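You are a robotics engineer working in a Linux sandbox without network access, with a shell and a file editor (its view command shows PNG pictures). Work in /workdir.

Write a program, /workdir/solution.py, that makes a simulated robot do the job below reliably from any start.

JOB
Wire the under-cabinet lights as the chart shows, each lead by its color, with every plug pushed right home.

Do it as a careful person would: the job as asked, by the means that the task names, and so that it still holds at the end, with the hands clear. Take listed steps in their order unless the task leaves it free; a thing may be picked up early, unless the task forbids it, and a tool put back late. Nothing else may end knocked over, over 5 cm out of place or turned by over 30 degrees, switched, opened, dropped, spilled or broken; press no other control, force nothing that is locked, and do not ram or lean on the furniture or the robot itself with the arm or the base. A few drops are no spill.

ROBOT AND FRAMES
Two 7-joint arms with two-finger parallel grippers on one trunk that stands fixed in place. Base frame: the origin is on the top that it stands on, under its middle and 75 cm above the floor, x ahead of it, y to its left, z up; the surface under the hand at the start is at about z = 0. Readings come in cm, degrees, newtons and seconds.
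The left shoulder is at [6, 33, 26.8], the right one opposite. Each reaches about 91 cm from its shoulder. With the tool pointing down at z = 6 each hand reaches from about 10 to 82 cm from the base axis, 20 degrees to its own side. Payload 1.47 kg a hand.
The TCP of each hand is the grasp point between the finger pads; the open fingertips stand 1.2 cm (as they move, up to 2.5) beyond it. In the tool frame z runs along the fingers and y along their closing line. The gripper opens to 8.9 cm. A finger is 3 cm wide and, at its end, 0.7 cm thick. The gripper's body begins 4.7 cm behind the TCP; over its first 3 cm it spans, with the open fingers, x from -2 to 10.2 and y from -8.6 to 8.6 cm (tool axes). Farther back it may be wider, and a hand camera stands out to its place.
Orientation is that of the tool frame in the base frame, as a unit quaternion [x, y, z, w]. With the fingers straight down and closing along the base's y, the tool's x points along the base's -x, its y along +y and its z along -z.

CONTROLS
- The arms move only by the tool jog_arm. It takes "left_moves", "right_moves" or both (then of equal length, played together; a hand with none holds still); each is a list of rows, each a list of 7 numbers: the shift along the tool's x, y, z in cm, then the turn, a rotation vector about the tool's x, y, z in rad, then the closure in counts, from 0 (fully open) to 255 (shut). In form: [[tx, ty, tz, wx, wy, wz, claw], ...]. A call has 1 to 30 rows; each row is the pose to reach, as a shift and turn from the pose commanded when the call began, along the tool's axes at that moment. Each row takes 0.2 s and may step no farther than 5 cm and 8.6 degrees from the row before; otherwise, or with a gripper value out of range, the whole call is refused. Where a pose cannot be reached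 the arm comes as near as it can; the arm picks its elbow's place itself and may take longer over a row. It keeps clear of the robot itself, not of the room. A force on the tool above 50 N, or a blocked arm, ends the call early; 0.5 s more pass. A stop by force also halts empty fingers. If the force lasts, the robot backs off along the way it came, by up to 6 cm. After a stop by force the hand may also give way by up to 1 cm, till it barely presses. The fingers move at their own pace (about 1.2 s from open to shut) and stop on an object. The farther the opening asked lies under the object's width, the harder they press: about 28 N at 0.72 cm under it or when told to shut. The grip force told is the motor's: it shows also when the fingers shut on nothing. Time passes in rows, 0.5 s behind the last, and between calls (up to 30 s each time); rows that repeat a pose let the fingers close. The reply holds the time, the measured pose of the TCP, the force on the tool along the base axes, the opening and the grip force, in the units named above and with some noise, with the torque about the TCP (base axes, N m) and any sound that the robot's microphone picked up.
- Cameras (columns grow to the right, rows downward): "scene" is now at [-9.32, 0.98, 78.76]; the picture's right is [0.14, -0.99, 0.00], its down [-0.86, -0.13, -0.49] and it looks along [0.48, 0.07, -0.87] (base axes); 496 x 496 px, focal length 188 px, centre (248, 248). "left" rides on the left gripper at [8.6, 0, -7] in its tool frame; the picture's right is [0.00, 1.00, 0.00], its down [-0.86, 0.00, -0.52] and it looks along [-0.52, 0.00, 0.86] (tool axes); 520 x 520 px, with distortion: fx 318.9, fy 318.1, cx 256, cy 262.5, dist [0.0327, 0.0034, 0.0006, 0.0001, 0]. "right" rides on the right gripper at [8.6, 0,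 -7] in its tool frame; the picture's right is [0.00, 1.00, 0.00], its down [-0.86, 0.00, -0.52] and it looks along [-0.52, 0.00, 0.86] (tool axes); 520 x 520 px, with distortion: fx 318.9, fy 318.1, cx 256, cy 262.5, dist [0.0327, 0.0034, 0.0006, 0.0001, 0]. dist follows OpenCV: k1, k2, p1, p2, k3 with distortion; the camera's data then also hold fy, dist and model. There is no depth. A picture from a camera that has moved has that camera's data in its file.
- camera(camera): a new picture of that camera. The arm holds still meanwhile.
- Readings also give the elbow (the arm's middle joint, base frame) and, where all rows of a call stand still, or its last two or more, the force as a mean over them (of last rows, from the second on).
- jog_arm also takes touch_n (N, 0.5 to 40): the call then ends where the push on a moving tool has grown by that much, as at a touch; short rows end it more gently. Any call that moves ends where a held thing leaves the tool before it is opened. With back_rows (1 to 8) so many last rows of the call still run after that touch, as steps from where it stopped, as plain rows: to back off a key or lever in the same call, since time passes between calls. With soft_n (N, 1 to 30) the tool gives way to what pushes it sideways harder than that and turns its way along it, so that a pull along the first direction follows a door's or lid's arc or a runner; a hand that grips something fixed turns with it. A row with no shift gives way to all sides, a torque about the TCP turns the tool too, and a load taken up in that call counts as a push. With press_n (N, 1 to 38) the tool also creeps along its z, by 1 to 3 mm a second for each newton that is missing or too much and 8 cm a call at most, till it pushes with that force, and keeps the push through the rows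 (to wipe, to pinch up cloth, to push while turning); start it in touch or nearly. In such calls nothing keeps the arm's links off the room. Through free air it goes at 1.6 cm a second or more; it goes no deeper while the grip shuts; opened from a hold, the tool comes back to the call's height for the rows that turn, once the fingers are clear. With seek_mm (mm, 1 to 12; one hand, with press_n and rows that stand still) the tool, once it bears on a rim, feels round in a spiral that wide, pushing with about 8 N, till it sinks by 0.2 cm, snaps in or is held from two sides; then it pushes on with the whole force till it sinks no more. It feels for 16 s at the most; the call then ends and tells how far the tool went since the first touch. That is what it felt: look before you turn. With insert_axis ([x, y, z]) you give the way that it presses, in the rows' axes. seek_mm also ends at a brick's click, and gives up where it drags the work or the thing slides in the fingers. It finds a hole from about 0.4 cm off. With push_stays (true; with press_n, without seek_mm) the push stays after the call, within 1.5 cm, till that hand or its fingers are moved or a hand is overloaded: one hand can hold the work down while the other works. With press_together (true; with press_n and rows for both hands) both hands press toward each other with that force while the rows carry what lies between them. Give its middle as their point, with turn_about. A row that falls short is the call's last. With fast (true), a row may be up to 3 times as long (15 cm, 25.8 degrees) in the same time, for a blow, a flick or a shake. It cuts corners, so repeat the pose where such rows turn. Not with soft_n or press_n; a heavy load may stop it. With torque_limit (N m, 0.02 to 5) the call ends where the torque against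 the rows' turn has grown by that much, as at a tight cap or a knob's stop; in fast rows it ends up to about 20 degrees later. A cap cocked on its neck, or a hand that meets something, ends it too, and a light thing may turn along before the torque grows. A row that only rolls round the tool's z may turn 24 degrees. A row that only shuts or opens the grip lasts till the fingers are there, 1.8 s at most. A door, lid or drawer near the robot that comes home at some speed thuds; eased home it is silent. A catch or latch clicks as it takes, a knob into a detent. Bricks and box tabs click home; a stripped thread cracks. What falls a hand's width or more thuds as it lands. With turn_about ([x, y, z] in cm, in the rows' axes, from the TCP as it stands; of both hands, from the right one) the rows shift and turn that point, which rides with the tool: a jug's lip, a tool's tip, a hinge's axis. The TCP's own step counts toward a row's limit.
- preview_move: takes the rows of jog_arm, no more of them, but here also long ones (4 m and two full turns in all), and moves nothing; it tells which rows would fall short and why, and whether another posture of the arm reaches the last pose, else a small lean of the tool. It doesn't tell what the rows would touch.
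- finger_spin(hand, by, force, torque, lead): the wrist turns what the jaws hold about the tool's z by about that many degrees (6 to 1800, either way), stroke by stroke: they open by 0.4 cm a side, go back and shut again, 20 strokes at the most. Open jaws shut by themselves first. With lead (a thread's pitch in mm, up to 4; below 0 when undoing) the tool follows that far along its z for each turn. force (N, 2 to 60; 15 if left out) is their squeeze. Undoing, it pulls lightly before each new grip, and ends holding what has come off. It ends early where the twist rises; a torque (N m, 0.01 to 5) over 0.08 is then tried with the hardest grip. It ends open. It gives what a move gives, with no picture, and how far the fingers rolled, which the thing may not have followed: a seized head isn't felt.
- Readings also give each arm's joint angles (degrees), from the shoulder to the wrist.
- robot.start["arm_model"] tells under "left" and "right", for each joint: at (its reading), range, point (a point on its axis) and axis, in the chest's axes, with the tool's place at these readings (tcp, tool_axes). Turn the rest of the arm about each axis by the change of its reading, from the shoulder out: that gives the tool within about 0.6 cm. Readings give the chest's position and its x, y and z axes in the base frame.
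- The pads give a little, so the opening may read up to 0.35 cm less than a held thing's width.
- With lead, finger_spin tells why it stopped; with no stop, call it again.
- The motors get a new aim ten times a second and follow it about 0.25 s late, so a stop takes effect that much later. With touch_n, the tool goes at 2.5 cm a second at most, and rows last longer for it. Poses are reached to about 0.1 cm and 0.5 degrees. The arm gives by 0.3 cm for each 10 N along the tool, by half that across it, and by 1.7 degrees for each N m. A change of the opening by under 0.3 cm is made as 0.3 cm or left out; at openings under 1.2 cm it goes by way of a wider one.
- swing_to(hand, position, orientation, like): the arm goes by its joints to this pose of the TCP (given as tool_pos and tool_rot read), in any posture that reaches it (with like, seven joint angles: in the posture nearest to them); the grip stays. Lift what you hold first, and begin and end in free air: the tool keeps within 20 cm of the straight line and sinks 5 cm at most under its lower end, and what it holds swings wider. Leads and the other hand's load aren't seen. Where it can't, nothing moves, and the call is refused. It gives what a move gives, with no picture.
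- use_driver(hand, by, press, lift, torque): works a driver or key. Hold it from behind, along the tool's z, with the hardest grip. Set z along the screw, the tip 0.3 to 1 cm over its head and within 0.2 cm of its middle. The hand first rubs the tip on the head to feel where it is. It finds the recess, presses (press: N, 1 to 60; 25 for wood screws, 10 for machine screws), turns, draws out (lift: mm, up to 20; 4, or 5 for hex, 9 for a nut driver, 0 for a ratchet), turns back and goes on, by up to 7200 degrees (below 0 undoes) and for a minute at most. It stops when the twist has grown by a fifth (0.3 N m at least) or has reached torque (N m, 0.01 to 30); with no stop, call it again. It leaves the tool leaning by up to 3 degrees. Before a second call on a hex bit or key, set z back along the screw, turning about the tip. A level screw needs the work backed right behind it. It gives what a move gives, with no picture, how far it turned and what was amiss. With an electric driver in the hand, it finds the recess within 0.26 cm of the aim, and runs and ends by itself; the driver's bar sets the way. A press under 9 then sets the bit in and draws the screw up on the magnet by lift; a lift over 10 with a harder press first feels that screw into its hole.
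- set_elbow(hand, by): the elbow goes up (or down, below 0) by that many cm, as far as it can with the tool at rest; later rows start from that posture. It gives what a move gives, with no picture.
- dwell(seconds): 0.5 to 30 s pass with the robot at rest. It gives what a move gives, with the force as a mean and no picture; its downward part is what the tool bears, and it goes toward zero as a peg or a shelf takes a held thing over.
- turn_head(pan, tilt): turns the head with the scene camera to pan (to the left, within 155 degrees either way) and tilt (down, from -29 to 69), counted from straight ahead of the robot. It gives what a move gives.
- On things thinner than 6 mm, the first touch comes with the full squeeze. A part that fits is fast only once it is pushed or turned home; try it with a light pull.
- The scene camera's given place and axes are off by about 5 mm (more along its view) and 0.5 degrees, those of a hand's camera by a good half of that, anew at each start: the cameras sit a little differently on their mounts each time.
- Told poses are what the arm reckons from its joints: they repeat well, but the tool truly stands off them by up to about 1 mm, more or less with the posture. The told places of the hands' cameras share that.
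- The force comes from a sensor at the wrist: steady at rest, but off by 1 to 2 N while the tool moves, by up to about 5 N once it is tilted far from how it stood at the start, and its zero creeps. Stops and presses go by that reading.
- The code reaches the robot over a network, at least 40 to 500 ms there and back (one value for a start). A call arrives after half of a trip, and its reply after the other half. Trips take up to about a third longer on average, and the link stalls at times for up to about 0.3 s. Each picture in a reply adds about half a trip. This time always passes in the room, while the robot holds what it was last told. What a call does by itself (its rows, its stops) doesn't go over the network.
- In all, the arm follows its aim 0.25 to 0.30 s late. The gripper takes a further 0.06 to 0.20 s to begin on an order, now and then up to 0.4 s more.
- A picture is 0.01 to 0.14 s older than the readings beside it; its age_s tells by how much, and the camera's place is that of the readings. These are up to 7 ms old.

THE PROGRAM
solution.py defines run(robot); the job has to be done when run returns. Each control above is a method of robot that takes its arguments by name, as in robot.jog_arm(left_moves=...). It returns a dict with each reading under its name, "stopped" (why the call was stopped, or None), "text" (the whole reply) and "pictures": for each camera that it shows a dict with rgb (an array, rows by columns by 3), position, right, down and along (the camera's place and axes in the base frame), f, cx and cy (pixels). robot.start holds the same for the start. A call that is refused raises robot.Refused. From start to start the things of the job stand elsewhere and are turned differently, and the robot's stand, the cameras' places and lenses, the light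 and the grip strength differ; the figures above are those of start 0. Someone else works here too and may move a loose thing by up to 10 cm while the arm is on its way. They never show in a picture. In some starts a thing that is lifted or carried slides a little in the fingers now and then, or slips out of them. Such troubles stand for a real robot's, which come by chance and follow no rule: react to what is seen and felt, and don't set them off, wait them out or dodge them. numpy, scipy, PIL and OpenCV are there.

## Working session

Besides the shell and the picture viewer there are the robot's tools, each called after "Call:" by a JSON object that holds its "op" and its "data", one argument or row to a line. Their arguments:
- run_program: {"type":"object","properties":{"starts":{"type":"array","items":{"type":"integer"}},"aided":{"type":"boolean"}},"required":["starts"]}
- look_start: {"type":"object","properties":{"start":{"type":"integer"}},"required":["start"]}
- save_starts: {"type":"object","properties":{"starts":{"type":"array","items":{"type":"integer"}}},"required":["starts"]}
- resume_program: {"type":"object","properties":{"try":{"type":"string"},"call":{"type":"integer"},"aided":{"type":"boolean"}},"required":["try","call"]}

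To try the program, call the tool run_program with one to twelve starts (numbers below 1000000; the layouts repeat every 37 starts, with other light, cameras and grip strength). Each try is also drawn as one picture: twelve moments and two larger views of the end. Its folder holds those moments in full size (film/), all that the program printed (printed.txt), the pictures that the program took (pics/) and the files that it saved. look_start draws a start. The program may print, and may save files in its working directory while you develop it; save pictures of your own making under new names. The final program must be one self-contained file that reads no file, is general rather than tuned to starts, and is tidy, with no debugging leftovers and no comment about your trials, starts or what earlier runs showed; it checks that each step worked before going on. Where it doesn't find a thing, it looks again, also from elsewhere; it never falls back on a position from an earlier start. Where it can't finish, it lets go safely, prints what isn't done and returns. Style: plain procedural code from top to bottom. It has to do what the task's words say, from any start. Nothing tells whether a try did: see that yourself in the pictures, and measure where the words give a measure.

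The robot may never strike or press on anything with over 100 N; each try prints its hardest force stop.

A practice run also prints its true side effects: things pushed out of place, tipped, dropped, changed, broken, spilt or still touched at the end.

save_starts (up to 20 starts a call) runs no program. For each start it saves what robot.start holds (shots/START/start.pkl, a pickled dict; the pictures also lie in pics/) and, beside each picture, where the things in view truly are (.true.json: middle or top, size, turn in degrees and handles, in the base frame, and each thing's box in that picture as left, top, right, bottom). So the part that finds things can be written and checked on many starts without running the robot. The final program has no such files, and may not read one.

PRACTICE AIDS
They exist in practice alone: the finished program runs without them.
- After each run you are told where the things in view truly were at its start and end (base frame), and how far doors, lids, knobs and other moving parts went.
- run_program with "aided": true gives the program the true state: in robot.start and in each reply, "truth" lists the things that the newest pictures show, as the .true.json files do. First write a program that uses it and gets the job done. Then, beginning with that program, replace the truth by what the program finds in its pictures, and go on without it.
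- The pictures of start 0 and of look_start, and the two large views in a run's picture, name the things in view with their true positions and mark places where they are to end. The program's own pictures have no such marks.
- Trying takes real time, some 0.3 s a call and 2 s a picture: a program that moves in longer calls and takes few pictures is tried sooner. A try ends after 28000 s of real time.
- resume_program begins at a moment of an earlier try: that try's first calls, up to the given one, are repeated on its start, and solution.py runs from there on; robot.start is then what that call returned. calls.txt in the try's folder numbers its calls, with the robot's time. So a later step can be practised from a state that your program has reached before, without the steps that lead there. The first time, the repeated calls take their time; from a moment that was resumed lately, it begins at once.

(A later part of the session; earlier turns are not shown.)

View /workdir/dev/m2.png

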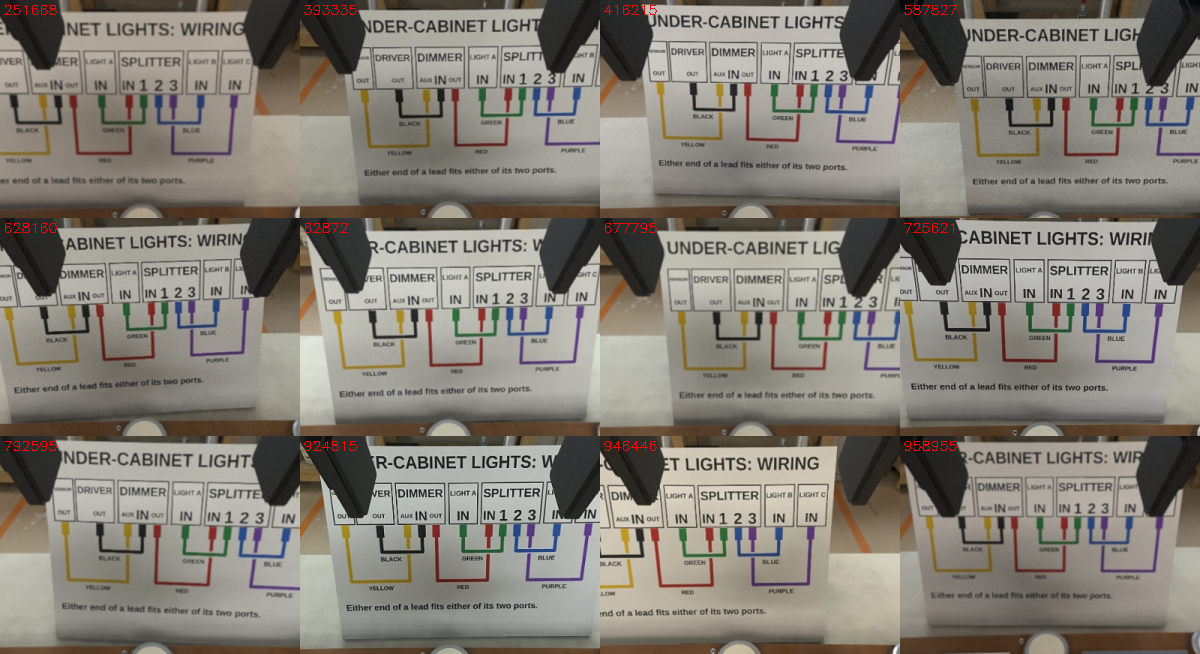

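Call:
{"op": "run_program", "data": {
  "starts": [756012,347362,561379,474239,385573,928999,702302,940781,229173,768022,372335,911956]
}}

```text
start 756012: the program ran to its end; ended at 1090 s after 417 calls; force stops 0; side effects: none; picture: runs/021_start756012/film.png
truly, at the start (base frame, cm): black lead middle [20.1, -3.3, 0.3]; black plug middle [22.4, 17.6, 0.6], turned -4.0 degrees; black plug middle [19.0, -24.2, 0.6], turned -170.0 degrees; yellow lead middle [22.4, -12.3, 0.2]; yellow plug middle [17.9, 7.9, 0.6], turned 1.0 degrees; yellow plug middle [27.1, -32.7, 0.6], turned -167.0 degrees; red lead middle [26.3, 4.8, 0.2]; red plug middle [25.1, 25.8, 0.6], turned 3.0 degrees; red plug middle [27.6, -16.3, 0.6], turned -177.0 degrees; green lead middle [32.7, -13.5, 0.4]; green plug middle [36.4, 7.1, 0.6], turned -20.0 degrees; green plug middle [32.1, -34.5, 0.6], turned 179.0 degrees; blue lead middle [40.3, 12.0, 0.2]; blue plug middle [41.5, 33.0, 0.6], turned -4.0 degrees; blue plug middle [38.9, -9.1, 0.6], turned 176.0 degrees; purple lead middle [34.9, -3.5, 0.2]
truly, at the end (base frame, cm): black lead middle [30.5, 14.3, 1.7]; black plug middle [41.2, 8.5, 4.1], turned -90.0 degrees; yellow lead middle [30.8, 20.3, 1.9]; yellow plug middle [41.2, 12.3, 4.2], turned -90.0 degrees; red lead middle [30.6, -2.7, 2.2]; red plug middle [41.2, -9.4, 4.2], turned -90.0 degrees; red plug middle [41.2, 4.7, 4.2], turned -91.0 degrees; green lead middle [30.4, -7.3, 1.8]; green plug middle [41.2, -13.1, 4.2], turned -90.0 degrees; green plug middle [41.2, -2.5, 4.2], turned -90.0 degrees; blue lead middle [31.3, -20.0, 1.7]; blue plug middle [41.2, -27.5, 4.2], turned -90.0 degrees; blue plug middle [41.2, -16.9,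 4.2], turned -90.0 degrees; purple lead middle [31.0, -28.7, 3.1]; purple plug middle [41.1, -20.6, 4.3], turned -89.0 degrees; purple plug middle [41.2, -35.8, 4.2], turned -90.0 degrees
All twelve plugs are home as the chart shows.

start 347362: the program ran to its end; ended at 1259 s after 475 calls; force stops 0; side effects: none; picture: runs/021_start347362/film.png
truly, at the start (base frame, cm): black lead middle [22.5, 8.6, 0.2]; black plug middle [22.3, 29.7, 0.6], turned 1.0 degrees; black plug middle [22.8, -12.5, 0.6], turned -179.0 degrees; yellow lead middle [19.1, -3.0, 0.2]; yellow plug middle [17.2, 18.0, 0.6], turned 5.0 degrees; yellow plug middle [21.1, -24.0, 0.6], turned -175.0 degrees; red lead middle [28.2, 1.2, 0.3]; red plug middle [27.8, 22.0, 0.6], turned 12.0 degrees; red plug middle [27.5, -19.6, 0.6], turned -173.0 degrees; green lead middle [27.7, -4.9, 0.2]; green plug middle [23.2, 15.5, 0.6], turned 6.0 degrees; green plug middle [31.8, -25.5, 0.6], turned -170.0 degrees; blue lead middle [40.7, -3.0, 0.2]; blue plug middle [39.6, 18.1, 0.6], turned 3.0 degrees; blue plug middle [41.7, -24.0, 0.6], turned -177.0 degrees; purple lead middle [35.2, -5.1, 0.2]
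truly, at the end (base frame, cm): black lead middle [30.7, 13.1, 1.6]; black plug middle [41.1, 8.5, 4.1], turned -90.0 degrees; yellow lead middle [30.9, 20.9, 2.1]; yellow plug middle [41.2, 12.3, 4.2], turned -90.0 degrees; red lead middle [30.7, -2.2, 1.8]; red plug middle [41.2, 4.7, 4.2], turned -90.0 degrees; red plug middle [41.2, -9.4, 4.2], turned -90.0 degrees; green lead middle [30.4, -8.4, 1.8]; green plug middle [41.2, -13.1, 4.2], turned -90.0 degrees; green plug middle [41.2, -2.5, 4.1], turned -90.0 degrees; blue lead middle [35.3, -18.1, 1.4]; blue plug middle [41.2, -27.5, 4.2], turned -90.0 degrees; blue plug middle [41.1, -16.9, 4.3], turned -90.0 degrees; purple lead middle [30.7, -28.3, 1.8]; purple plug middle [41.2, -35.8, 4.2], turned -90.0 degrees; purple plug middle [41.2, -20.6, 4.2], turned -89.0 degrees
All twelve plugs are home as the chart shows.

start 561379: the program ran to its end; ended at 1419 s after 513 calls; force stops 0; side effects: none; picture: runs/021_start561379/film.png
truly, at the start (base frame, cm): black lead middle [16.2, -14.4, 0.2]; black plug middle [13.2, 6.4, 0.6], turned 8.0 degrees; yellow lead middle [22.8, -16.1, 0.2]; yellow plug middle [17.8, 4.3, 0.6], turned 14.0 degrees; yellow plug middle [27.8, -36.6, 0.6], turned -166.0 degrees; red lead middle [27.6, -6.4, 0.2]; red plug middle [27.9, 14.7, 0.6], turned -1.0 degrees; red plug middle [27.4, -27.4, 0.6], turned 179.0 degrees; green lead middle [29.0, -24.8, 0.2]; green plug middle [29.6, -3.7, 0.6], turned -2.0 degrees; green plug middle [28.4, -45.8, 0.6], turned 178.0 degrees; blue lead middle [36.7, -10.0, 0.2]; blue plug middle [38.1, 11.0, 0.6], turned -4.0 degrees; blue plug middle [35.3, -31.0, 0.6], turned 176.0 degrees; purple lead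 middle [40.4, -14.3, 0.2]; purple plug middle [41.3, 6.7, 0.6], turned -2.0 degrees
truly, at the end (base frame, cm): black lead middle [30.6, 3.8, 2.0]; black plug middle [41.2, -1.5, 4.2], turned 91.0 degrees; black plug middle [41.2, 9.5, 4.2], turned 89.0 degrees; yellow lead middle [30.9, 10.5, 1.7]; yellow plug middle [41.2, 18.5, 4.2], turned -90.0 degrees; yellow plug middle [41.2, 2.3, 4.2], turned -90.0 degrees; red lead middle [30.6, -13.0, 2.0]; red plug middle [41.2, -19.4, 4.2], turned -90.0 degrees; red plug middle [41.2, -5.3, 4.2], turned -90.0 degrees; green lead middle [30.6, -17.0, 1.7]; green plug middle [41.2, -23.1, 4.2], turned -90.0 degrees; blue lead middle [31.3, -29.9, 1.6]; blue plug middle [41.1, -37.5, 4.2], turned -90.0 degrees; blue plug middle [41.2, -26.9, 4.2], turned -90.0 degrees; purple lead middle [32.8, -38.4, 2.1]; purple plug middle [41.2, -30.6, 4.2], turned 100.0 degrees
All twelve plugs are home as the chart shows.

start 474239: the program ran to its end; ended at 993 s after 394 calls; force stops 0; side effects: none; picture: runs/021_start474239/film.png
truly, at the start (base frame, cm): black lead middle [16.6, -0.7, 0.2]; black plug middle [12.8, 20.0, 0.6], turned 11.0 degrees; black plug middle [20.5, -21.4, 0.6], turned -169.0 degrees; yellow lead middle [25.3, -14.3, 0.2]; yellow plug middle [26.2, 6.8, 0.6], turned -2.0 degrees; yellow plug middle [24.5, -35.3, 0.6], turned 178.0 degrees; red lead middle [26.9, 7.1, 0.2]; red plug middle [26.9, 28.2, 0.6], turned 0.0 degrees; red plug middle [26.8, -14.0, 0.6], turned 180.0 degrees; green lead middle [29.1, -9.5, 0.2]; green plug middle [29.5, 11.5, 0.6], turned -1.0 degrees; green plug middle [28.7, -30.6, 0.6], turned 179.0 degrees; blue lead middle [36.8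, 4.8, 0.2]; blue plug middle [37.9, 25.8, 0.6], turned -3.0 degrees; blue plug middle [35.6, -16.3, 0.6], turned 177.0 degrees; purple lead middle [37.0, -13.1, 0.2]
truly, at the end (base frame, cm): black lead middle [30.4, 14.5, 1.8]; black plug middle [41.2, 8.5, 4.2], turned -90.0 degrees; yellow lead middle [30.9, 20.6, 1.7]; yellow plug middle [41.2, 12.3, 4.2], turned -90.0 degrees; red lead middle [30.5, -2.6, 2.1]; red plug middle [41.2, -9.4, 4.2], turned -90.0 degrees; red plug middle [41.2, 4.7, 4.2], turned -90.0 degrees; green lead middle [30.5, -7.4, 1.7]; green plug middle [41.2, -2.5, 4.2], turned -90.0 degrees; green plug middle [41.2, -13.1, 4.2], turned -90.0 degrees; blue lead middle [30.2, -22.1, 2.1]; blue plug middle [41.2, -16.9, 4.2], turned -90.0 degrees; blue plug middle [41.1, -27.5, 4.2], turned -90.0 degrees; purple lead middle [30.7, -28.0, 1.8]; purple plug middle [41.2, -20.6, 4.2], turned -90.0 degrees; purple plug middle [41.1, -35.8, 4.2], turned -90.0 degrees
All twelve plugs are home as the chart shows.

start 385573: the program ran to its end; ended at 1298 s after 513 calls; force stops 0; side effects: none; picture: runs/021_start385573/film.png
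truly, at the start (base frame, cm): black lead middle [20.4, -0.5, 0.2]; black plug middle [20.5, 20.5, 0.6], turned 0.0 degrees; black plug middle [20.4, -21.6, 0.6], turned 180.0 degrees; yellow lead middle [25.7, -15.0, 0.4]; yellow plug middle [16.4, 2.4, 0.6], turned 53.0 degrees; yellow plug middle [27.6, -35.7, 0.6], turned -177.0 degrees; red lead middle [25.7, 1.8, 0.2]; red plug middle [25.0, 22.9, 0.6], turned 2.0 degrees; red plug middle [26.6, -19.2, 0.6], turned -177.0 degrees; green lead middle [33.0, -3.6, 0.2]; green plug middle [35.2, 17.2, 0.6], turned -14.0 degrees; green plug middle [33.4, -24.6, 0.6], turned -179.0 degrees; blue lead middle [30.2, 6.4, 0.2]; blue plug middle [30.0, 27.5, 0.6], turned 2.0 degrees; blue plug middle [28.5, -14.6, 0.6], turned 173.0 degrees; purple lead middle [40.5, -9.0, 0.2]
truly, at the end (base frame, cm): black lead middle [30.4, 20.0, 2.1]; black plug middle [41.2, 13.5, 4.2], turned 85.0 degrees; yellow lead middle [30.8, 26.1, 3.1]; yellow plug middle [41.2, 33.5, 4.3], turned -91.0 degrees; yellow plug middle [41.2, 17.3, 4.2], turned -90.0 degrees; red lead middle [30.6, 1.9, 2.0]; red plug middle [41.2, -4.4, 4.2], turned -89.0 degrees; red plug middle [41.2, 9.7, 4.2], turned -90.0 degrees; green lead middle [32.6, -3.0, 2.0]; green plug middle [41.2, -8.1, 4.2], turned -90.0 degrees; green plug middle [41.2, 2.5, 4.2], turned -90.0 degrees; blue lead middle [30.6, -15.9, 1.8]; blue plug middle [41.1, -22.5, 4.2], turned -92.0 degrees; blue plug middle [41.2, -11.9, 4.2], turned -95.0 degrees; purple lead middle [37.8, -19.8, 2.1]; purple plug middle [41.2, -15.6, 4.2], turned 91.0 degrees
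All twelve plugs are home as the chart shows.

start 928999: the program ran to its end; ended at 1009 s after 385 calls; force stops 0; side effects: none; picture: runs/021_start928999/film.png
truly, at the start (base frame, cm): black lead middle [19.9, 7.1, 0.2]; black plug middle [18.6, 28.1, 0.6], turned 4.0 degrees; black plug middle [21.2, -14.0, 0.6], turned -177.0 degrees; yellow lead middle [22.3, -10.7, 0.2]; yellow plug middle [22.9, 10.4, 0.6], turned -1.0 degrees; yellow plug middle [21.8, -31.8, 0.6], turned 179.0 degrees; red lead middle [29.1, -3.8, 0.2]; red plug middle [30.8, 17.2, 0.6], turned -5.0 degrees; red plug middle [27.3, -24.8, 0.6], turned 175.0 degrees; green lead middle [31.5, -11.0, 0.2]; green plug middle [31.8, 10.1, 0.6], turned -3.0 degrees; green plug middle [32.1, -32.0, 0.6], turned -177.0 degrees; blue lead middle [37.9, 0.1, 0.2]; blue plug middle [40.8, 20.9, 0.6], turned -9.0 degrees; blue plug middle [35.2, -20.8, 0.6], turned 172.0 degrees; purple lead middle [39.0, -8.2, 0.2]
truly, at the end (base frame, cm): black lead middle [30.4, 14.4, 1.9]; black plug middle [41.2, 8.5, 4.2], turned -90.0 degrees; yellow lead middle [31.2, 19.2, 1.8]; yellow plug middle [41.2, 12.3, 4.3], turned -90.0 degrees; red lead middle [30.5, -2.3, 2.1]; red plug middle [41.2, -9.4, 4.3], turned -90.0 degrees; red plug middle [41.2, 4.7, 4.2], turned -90.0 degrees; green lead middle [30.6, -7.7, 1.7]; green plug middle [41.2, -2.5, 4.1], turned -92.0 degrees; green plug middle [41.2, -13.1, 4.2], turned -90.0 degrees; blue lead middle [30.2, -22.6, 2.2]; blue plug middle [41.2, -16.9, 4.2], turned -90.0 degrees; blue plug middle [41.1, -27.5, 4.2], turned -90.0 degrees; purple lead middle [30.7, -28.7, 1.9]; purple plug middle [41.2, -20.6,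 4.2], turned -90.0 degrees; purple plug middle [41.1, -35.8, 4.2], turned -89.0 degrees
All twelve plugs are home as the chart shows.

start 702302: the program ran to its end; ended at 1205 s after 459 calls; force stops 0; side effects: none; picture: runs/021_start702302/film.png
truly, at the start (base frame, cm): black lead middle [19.6, 7.6, 0.2]; black plug middle [21.0, 28.6, 0.6], turned -4.0 degrees; black plug middle [18.2, -13.5, 0.6], turned 176.0 degrees; yellow lead middle [21.5, -11.2, 0.2]; yellow plug middle [25.7, 9.5, 0.6], turned -11.0 degrees; yellow plug middle [17.4, -31.9, 0.6], turned 169.0 degrees; red lead middle [31.8, 13.5, 0.2]; red plug middle [35.2, 34.3, 0.6], turned -9.0 degrees; red plug middle [28.3, -7.3, 0.6], turned 171.0 degrees; green lead middle [33.3, -17.5, 0.2]; green plug middle [30.9, 3.4, 0.6], turned 4.0 degrees; green plug middle [36.1, -38.4, 0.6], turned -173.0 degrees; blue lead middle [37.5, 0.8, 0.2]; blue plug middle [34.4, 21.6, 0.6], turned 6.0 degrees; blue plug middle [41.3, -19.9, 0.6], turned -169.0 degrees; purple lead middle [39.5, -8.9, 0.3]
truly, at the end (base frame, cm): black lead middle [30.4, 14.2, 1.8]; black plug middle [41.2, 8.5, 4.1], turned -90.0 degrees; yellow lead middle [30.9, 20.6, 1.7]; yellow plug middle [41.2, 12.3, 4.2], turned -90.0 degrees; red lead middle [30.5, -2.4, 2.0]; red plug middle [41.2, -9.4, 4.2], turned -90.0 degrees; red plug middle [41.2, 4.7, 4.2], turned -90.0 degrees; green lead middle [30.7, -9.4, 1.7]; green plug middle [41.2, -2.5, 4.2], turned -90.0 degrees; green plug middle [41.2, -13.1, 4.2], turned -90.0 degrees; blue lead middle [31.4, -23.6, 1.9]; blue plug middle [41.2, -16.9, 4.2], turned -90.0 degrees; blue plug middle [41.1, -27.5, 4.3], turned -89.0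 degrees; purple lead middle [32.7, -30.5, 2.1]; purple plug middle [41.1, -20.6, 4.1], turned -90.0 degrees; purple plug middle [41.2, -35.8, 4.2], turned -91.0 degrees
All twelve plugs are home as the chart shows.

start 940781: the program ran to its end; ended at 1072 s after 434 calls; force stops 0; side effects: none; picture: runs/021_start940781/film.png
truly, at the start (base frame, cm): black lead middle [17.3, 2.3, 0.2]; black plug middle [18.8, 23.3, 0.6], turned -4.0 degrees; black plug middle [15.9, -18.7, 0.6], turned 176.0 degrees; yellow lead middle [24.0, -11.7, 0.2]; yellow plug middle [25.6, 9.3, 0.6], turned -4.0 degrees; yellow plug middle [22.5, -32.7, 0.6], turned 176.0 degrees; red lead middle [23.4, -0.6, 0.2]; red plug middle [26.2, 20.2, 0.6], turned -8.0 degrees; red plug middle [20.6, -21.5, 0.6], turned 172.0 degrees; green lead middle [32.2, -16.6, 0.2]; green plug middle [29.7, 4.3, 0.6], turned 7.0 degrees; green plug middle [34.8, -37.5, 0.6], turned -173.0 degrees; blue lead middle [35.7, 0.4, 0.2]; blue plug middle [37.9, 21.3, 0.6], turned -5.0 degrees; blue plug middle [33.5, -20.6, 0.6], turned 174.0 degrees; purple lead middle [39.4, -8.6, 0.2]
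truly, at the end (base frame, cm): black lead middle [30.3, 13.4, 2.2]; black plug middle [41.2, 8.5, 4.2], turned 88.0 degrees; yellow lead middle [30.9, 20.7, 1.7]; yellow plug middle [41.2, 12.3, 4.2], turned -91.0 degrees; red lead middle [30.5, -2.3, 2.1]; red plug middle [41.2, -9.4, 4.2], turned -90.0 degrees; red plug middle [41.2, 4.7, 4.2], turned -90.0 degrees; green lead middle [30.4, -7.5, 1.8]; green plug middle [41.2, -13.1, 4.2], turned -90.0 degrees; green plug middle [41.2, -2.5, 4.2], turned -90.0 degrees; blue lead middle [30.7, -22.7, 2.0]; blue plug middle [41.2, -27.5, 4.2], turned -90.0 degrees; blue plug middle [41.2, -16.9, 4.2], turned -90.0 degrees; purple lead middle [31.7, -29.9, 2.2]; purple plug middle [41.2, -35.8, 4.2], turned -91.0 degrees; purple plug middle [41.2, -20.6, 4.2], turned -88.0 degrees
All twelve plugs are home as the chart shows.

start 229173: the program ran to its end; ended at 1189 s after 452 calls; force stops 0; side effects: none; picture: runs/021_start229173/film.png
truly, at the start (base frame, cm): black lead middle [20.0, 11.3, 0.2]; black plug middle [22.8, 32.1, 0.6], turned -8.0 degrees; black plug middle [17.2, -9.5, 0.6], turned 175.0 degrees; yellow lead middle [19.2, 2.1, 0.3]; yellow plug middle [23.9, -18.3, 0.6], turned -170.0 degrees; red lead middle [29.5, 10.3, 0.2]; red plug middle [30.8, 31.4, 0.6], turned -4.0 degrees; green lead middle [38.8, 12.1, 0.3]; green plug middle [38.5, 33.1, 0.6], turned 7.0 degrees; green plug middle [41.6, -8.4, 0.9], turned -163.0 degrees; blue lead middle [41.1, 4.6, 0.2]; blue plug middle [41.1, 25.6, 0.6], turned 0.0 degrees; blue plug middle [41.1, -16.4, 0.6], turned -178.0 degrees; purple lead middle [33.0, 2.4, 0.2]; purple plug middle [37.3, 23.0, 0.6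], turned -12.0 degrees; purple plug middle [28.8, -18.3, 0.6], turned 168.0 degrees
truly, at the end (base frame, cm): black lead middle [31.5, 25.3, 1.9]; black plug middle [41.2, 18.5, 4.1], turned -91.0 degrees; yellow lead middle [31.4, 29.4, 2.4]; yellow plug middle [41.2, 22.3, 4.2], turned 90.0 degrees; red lead middle [30.6, 7.2, 1.9]; red plug middle [41.2, 14.7, 4.2], turned -90.0 degrees; red plug middle [41.2, 0.6, 4.2], turned -89.0 degrees; green lead middle [30.6, 3.0, 1.8]; green plug middle [41.2, 7.5, 4.2], turned -90.0 degrees; green plug middle [41.2, -3.1, 4.2], turned -90.0 degrees; blue lead middle [32.7, -7.2, 2.0]; blue plug middle [41.2, -6.9, 4.2], turned -106.0 degrees; blue plug middle [41.2, -17.5, 4.2], turned -89.0 degrees; purple lead middle [31.5, -20.3, 2.3]; purple plug middle [41.2, -10.6, 4.2], turned -90.0 degrees; purple plug middle [41.2, -25.8, 4.2], turned -90.0 degrees
All twelve plugs are home as the chart shows.

start 768022: the program ran to its end; ended at 1351 s after 474 calls; force stops 0; side effects: none; picture: runs/021_start768022/film.png
truly, at the start (base frame, cm): black lead middle [17.1, -17.1, 0.2]; yellow lead middle [35.6, -29.9, 0.4]; yellow plug middle [41.4, -9.8, 0.7], turned -21.0 degrees; yellow plug middle [30.6, -50.4, 0.6], turned 166.0 degrees; red lead middle [27.8, -10.8, 0.2]; red plug middle [28.8, 10.3, 0.6], turned -3.0 degrees; red plug middle [26.7, -31.8, 0.6], turned 177.0 degrees; green lead middle [31.7, -19.1, 0.2]; green plug middle [31.0, 1.9, 0.6], turned 2.0 degrees; green plug middle [31.9, -40.2, 0.6], turned 178.0 degrees; blue lead middle [40.3, -13.4, 0.3]; blue plug middle [40.8, 7.6, 0.6], turned 0.0 degrees; blue plug middle [40.4, -34.4, 0.6], turned 178.0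 degrees; purple lead middle [39.2, -24.1, 0.3]; purple plug middle [39.7, -3.1, 0.6], turned -1.0 degrees; purple plug middle [38.5, -45.1, 0.6], turned 178.0 degrees
truly, at the end (base frame, cm): black lead middle [30.6, 3.3, 1.9]; black plug middle [41.2, -1.5, 4.2], turned 98.0 degrees; black plug middle [41.2, 9.5, 4.2], turned 89.0 degrees; yellow lead middle [31.7, 8.3, 1.9]; yellow plug middle [41.2, 2.3, 4.2], turned -88.0 degrees; yellow plug middle [41.2, 18.5, 4.2], turned 91.0 degrees; red lead middle [30.5, -12.7, 1.9]; red plug middle [41.1, -19.4, 4.2], turned -90.0 degrees; red plug middle [41.1, -5.3, 4.1], turned -89.0 degrees; green lead middle [30.6, -16.5, 1.7]; green plug middle [41.1, -23.1, 4.2], turned -90.0 degrees; blue lead middle [30.6, -30.9, 2.0]; blue plug middle [41.2, -37.5, 4.2], turned -90.0 degrees; blue plug middle [41.2, -26.9, 4.2], turned -90.0 degrees; purple lead middle [30.9, -37.2, 3.5]; purple plug middle [41.2, -45.8, 4.2], turned 90.0 degrees
All twelve plugs are home as the chart shows.

start 372335: the program ran to its end; ended at 1214 s after 475 calls; force stops 0; side effects: none; picture: runs/021_start372335/film.png
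truly, at the start (base frame, cm): black lead middle [17.5, 0.2, 0.2]; black plug middle [22.0, 20.8, 0.6], turned -12.0 degrees; yellow lead middle [23.2, -12.1, 0.2]; yellow plug middle [23.1, 9.0, 0.6], turned 0.0 degrees; yellow plug middle [23.3, -33.1, 0.6], turned -180.0 degrees; red lead middle [29.3, 7.5, 0.2]; red plug middle [29.8, 28.6, 0.6], turned -1.0 degrees; red plug middle [28.8, -13.5, 0.6], turned 179.0 degrees; green lead middle [34.7, -7.5, 0.2]; green plug middle [41.4, 12.4, 0.6], turned -20.0 degrees; green plug middle [28.6, -27.7, 0.6], turned 162.0 degrees; blue lead middle [37.5, -2.1, 0.3]; blue plug middle [37.1, 18.8, 0.6], turned -11.0 degrees; blue plug middle [39.8, -23.0, 0.6], turned -177.0 degrees; purple lead middle [34.7, -14.7, 0.5]; purple plug middle [37.7, 6.2, 0.6], turned -5.0 degrees
truly, at the end (base frame, cm): black lead middle [30.5, 14.6, 1.8]; black plug middle [41.2, 8.5, 4.2], turned -90.0 degrees; yellow lead middle [30.8, 20.6, 1.9]; yellow plug middle [41.2, 12.3, 4.2], turned -90.0 degrees; red lead middle [30.5, -2.0, 2.0]; red plug middle [41.2, -9.4, 4.2], turned -90.0 degrees; red plug middle [41.2, 4.7, 4.3], turned -89.0 degrees; green lead middle [35.0, -6.3, 2.0]; green plug middle [41.2, -2.5, 4.2], turned 85.0 degrees; green plug middle [41.2, -13.1, 4.3], turned 92.0 degrees; blue lead middle [32.9, -18.3, 2.1]; blue plug middle [41.2, -16.9, 4.2], turned -90.0 degrees; blue plug middle [41.2, -27.5, 4.2], turned -90.0 degrees; purple lead middle [31.1, -25.8, 2.0]; purple plug middle [41.2, -20.6, 4.2], turned -89.0 degrees; purple plug middle [41.2, -35.8, 4.2], turned -90.0 degrees
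All twelve plugs are home as the chart shows.

start 911956: the program ran to its end; ended at 1093 s after 435 calls; force stops 0; side effects: none; picture: runs/021_start911956/film.png
truly, at the start (base frame, cm): black lead middle [22.8, 9.3, 0.2]; yellow lead middle [21.9, -13.2, 0.2]; red lead middle [27.2, -7.7, 0.2]; red plug middle [27.6, -28.8, 0.6], turned -179.0 degrees; green lead middle [32.1, -15.7, 0.2]; green plug middle [32.3, 5.4, 0.6], turned 0.0 degrees; green plug middle [32.0, -36.7, 0.6], turned 180.0 degrees; blue lead middle [41.0, 6.7, 0.2]; blue plug middle [40.6, 27.8, 0.6], turned 1.0 degrees; blue plug middle [41.3, -14.3, 0.6], turned -179.0 degrees; purple lead middle [37.5, -7.2, 0.2]; purple plug middle [39.9, 13.7, 0.6], turned -6.0 degrees; purple plug middle [35.1, -28.1, 0.6], turned 173.0 degrees; wiring chart middle [63.3, -3.2, 13.3], turned -92.0 degrees
truly, at the end (base frame, cm): black lead middle [30.5, 14.4, 1.7]; black plug middle [41.2, 8.5, 4.1], turned -90.0 degrees; yellow lead middle [30.8, 20.7, 1.9]; yellow plug middle [41.2, 12.3, 4.2], turned -91.0 degrees; red lead middle [30.5, -2.3, 2.2]; red plug middle [41.2, -9.4, 4.2], turned -90.0 degrees; red plug middle [41.2, 4.7, 4.2], turned -89.0 degrees; green lead middle [30.4, -7.6, 1.8]; green plug middle [41.2, -13.1, 4.2], turned -90.0 degrees; green plug middle [41.2, -2.5, 4.2], turned -90.0 degrees; blue lead middle [31.9, -24.9, 2.1]; blue plug middle [41.2, -16.9, 4.2], turned -89.0 degrees; blue plug middle [41.2, -27.5, 4.2], turned 90.0 degrees; purple lead middle [31.4, -26.9, 3.0]; purple plug middle [41.2, -35.8, 4.2], turned -90.0 degrees; purple plug middle [41.2, -20.6, 4.2], turned -90.0 degrees
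All twelve plugs are home as the chart shows.
```

```bash
cd /workdir && python dev/row.py runs/021_*
```

```text
(no output)
```

View /workdir/dev/m1.png

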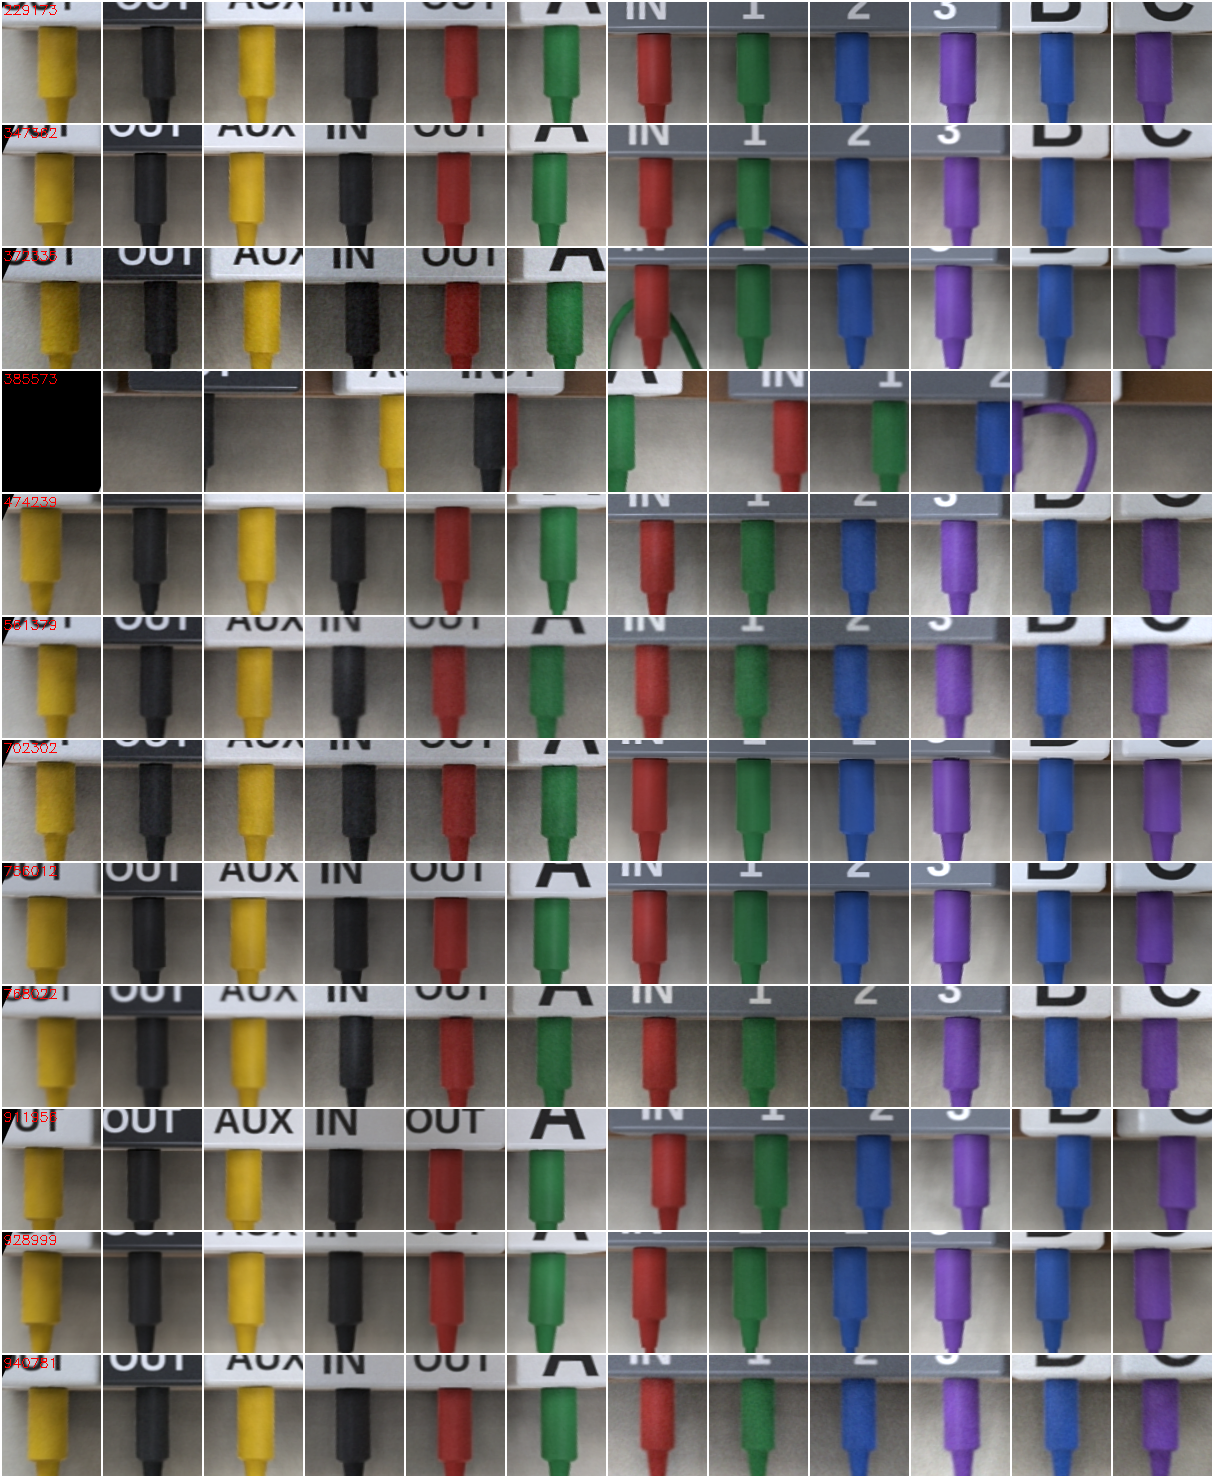

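Call:
{"op": "run_program", "data": {
  "starts": [759151]
}}

```text
start 759151: the program ran to its end; ended at 1130 s after 460 calls; force stops 0; side effects: none; picture: runs/022_start759151/film.png
truly, at the start (base frame, cm): black lead middle [20.9, -0.2, 0.2]; black plug middle [22.4, 20.9, 0.6], turned -4.0 degrees; black plug middle [19.4, -21.2, 0.6], turned 176.0 degrees; yellow lead middle [24.8, -5.4, 0.2]; yellow plug middle [25.9, 15.7, 0.6], turned -3.0 degrees; yellow plug middle [23.8, -26.4, 0.6], turned 177.0 degrees; red lead middle [29.2, 0.0, 0.2]; red plug middle [29.7, 21.1, 0.6], turned -1.0 degrees; red plug middle [28.6, -21.0, 0.6], turned 178.0 degrees; green lead middle [40.8, -21.1, 0.2]; green plug middle [41.4, 0.0, 0.6], turned -1.0 degrees; blue lead middle [39.1, 1.9, 0.2]; blue plug middle [39.3, 23.0, 0.6], turned -1.0 degrees; blue plug middle [38.9, -19.2, 0.6], turned 179.0 degrees; purple lead middle [35.6, -5.0, 0.2]; purple plug middle [36.4, 16.1, 0.6], turned -2.0 degrees
truly, at the end (base frame, cm): black lead middle [30.4, 14.1, 1.7]; black plug middle [41.2, 8.5, 4.1], turned -89.0 degrees; yellow lead middle [30.9, 20.5, 1.6]; yellow plug middle [41.2, 12.3, 4.2], turned -90.0 degrees; red lead middle [30.6, -2.3, 1.9]; red plug middle [41.2, -9.4, 4.2], turned -90.0 degrees; red plug middle [41.2, 4.7, 4.2], turned -90.0 degrees; green lead middle [32.3, -4.4, 2.1]; green plug middle [41.2, -2.5, 4.2], turned 90.0 degrees; green plug middle [41.2, -13.1, 4.2], turned -89.0 degrees; blue lead middle [33.6, -18.2, 2.2]; blue plug middle [41.2, -16.9, 4.2], turned 90.0 degrees; blue plug middle [41.2, -27.5, 4.2], turned 89.0 degrees; purple lead middle [31.6, -25.8, 1.7]; purple plug middle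 [41.2, -35.8, 4.2], turned -90.0 degrees; purple plug middle [41.2, -20.6, 4.2], turned -89.0 degrees
All twelve plugs are home as the chart shows.
```

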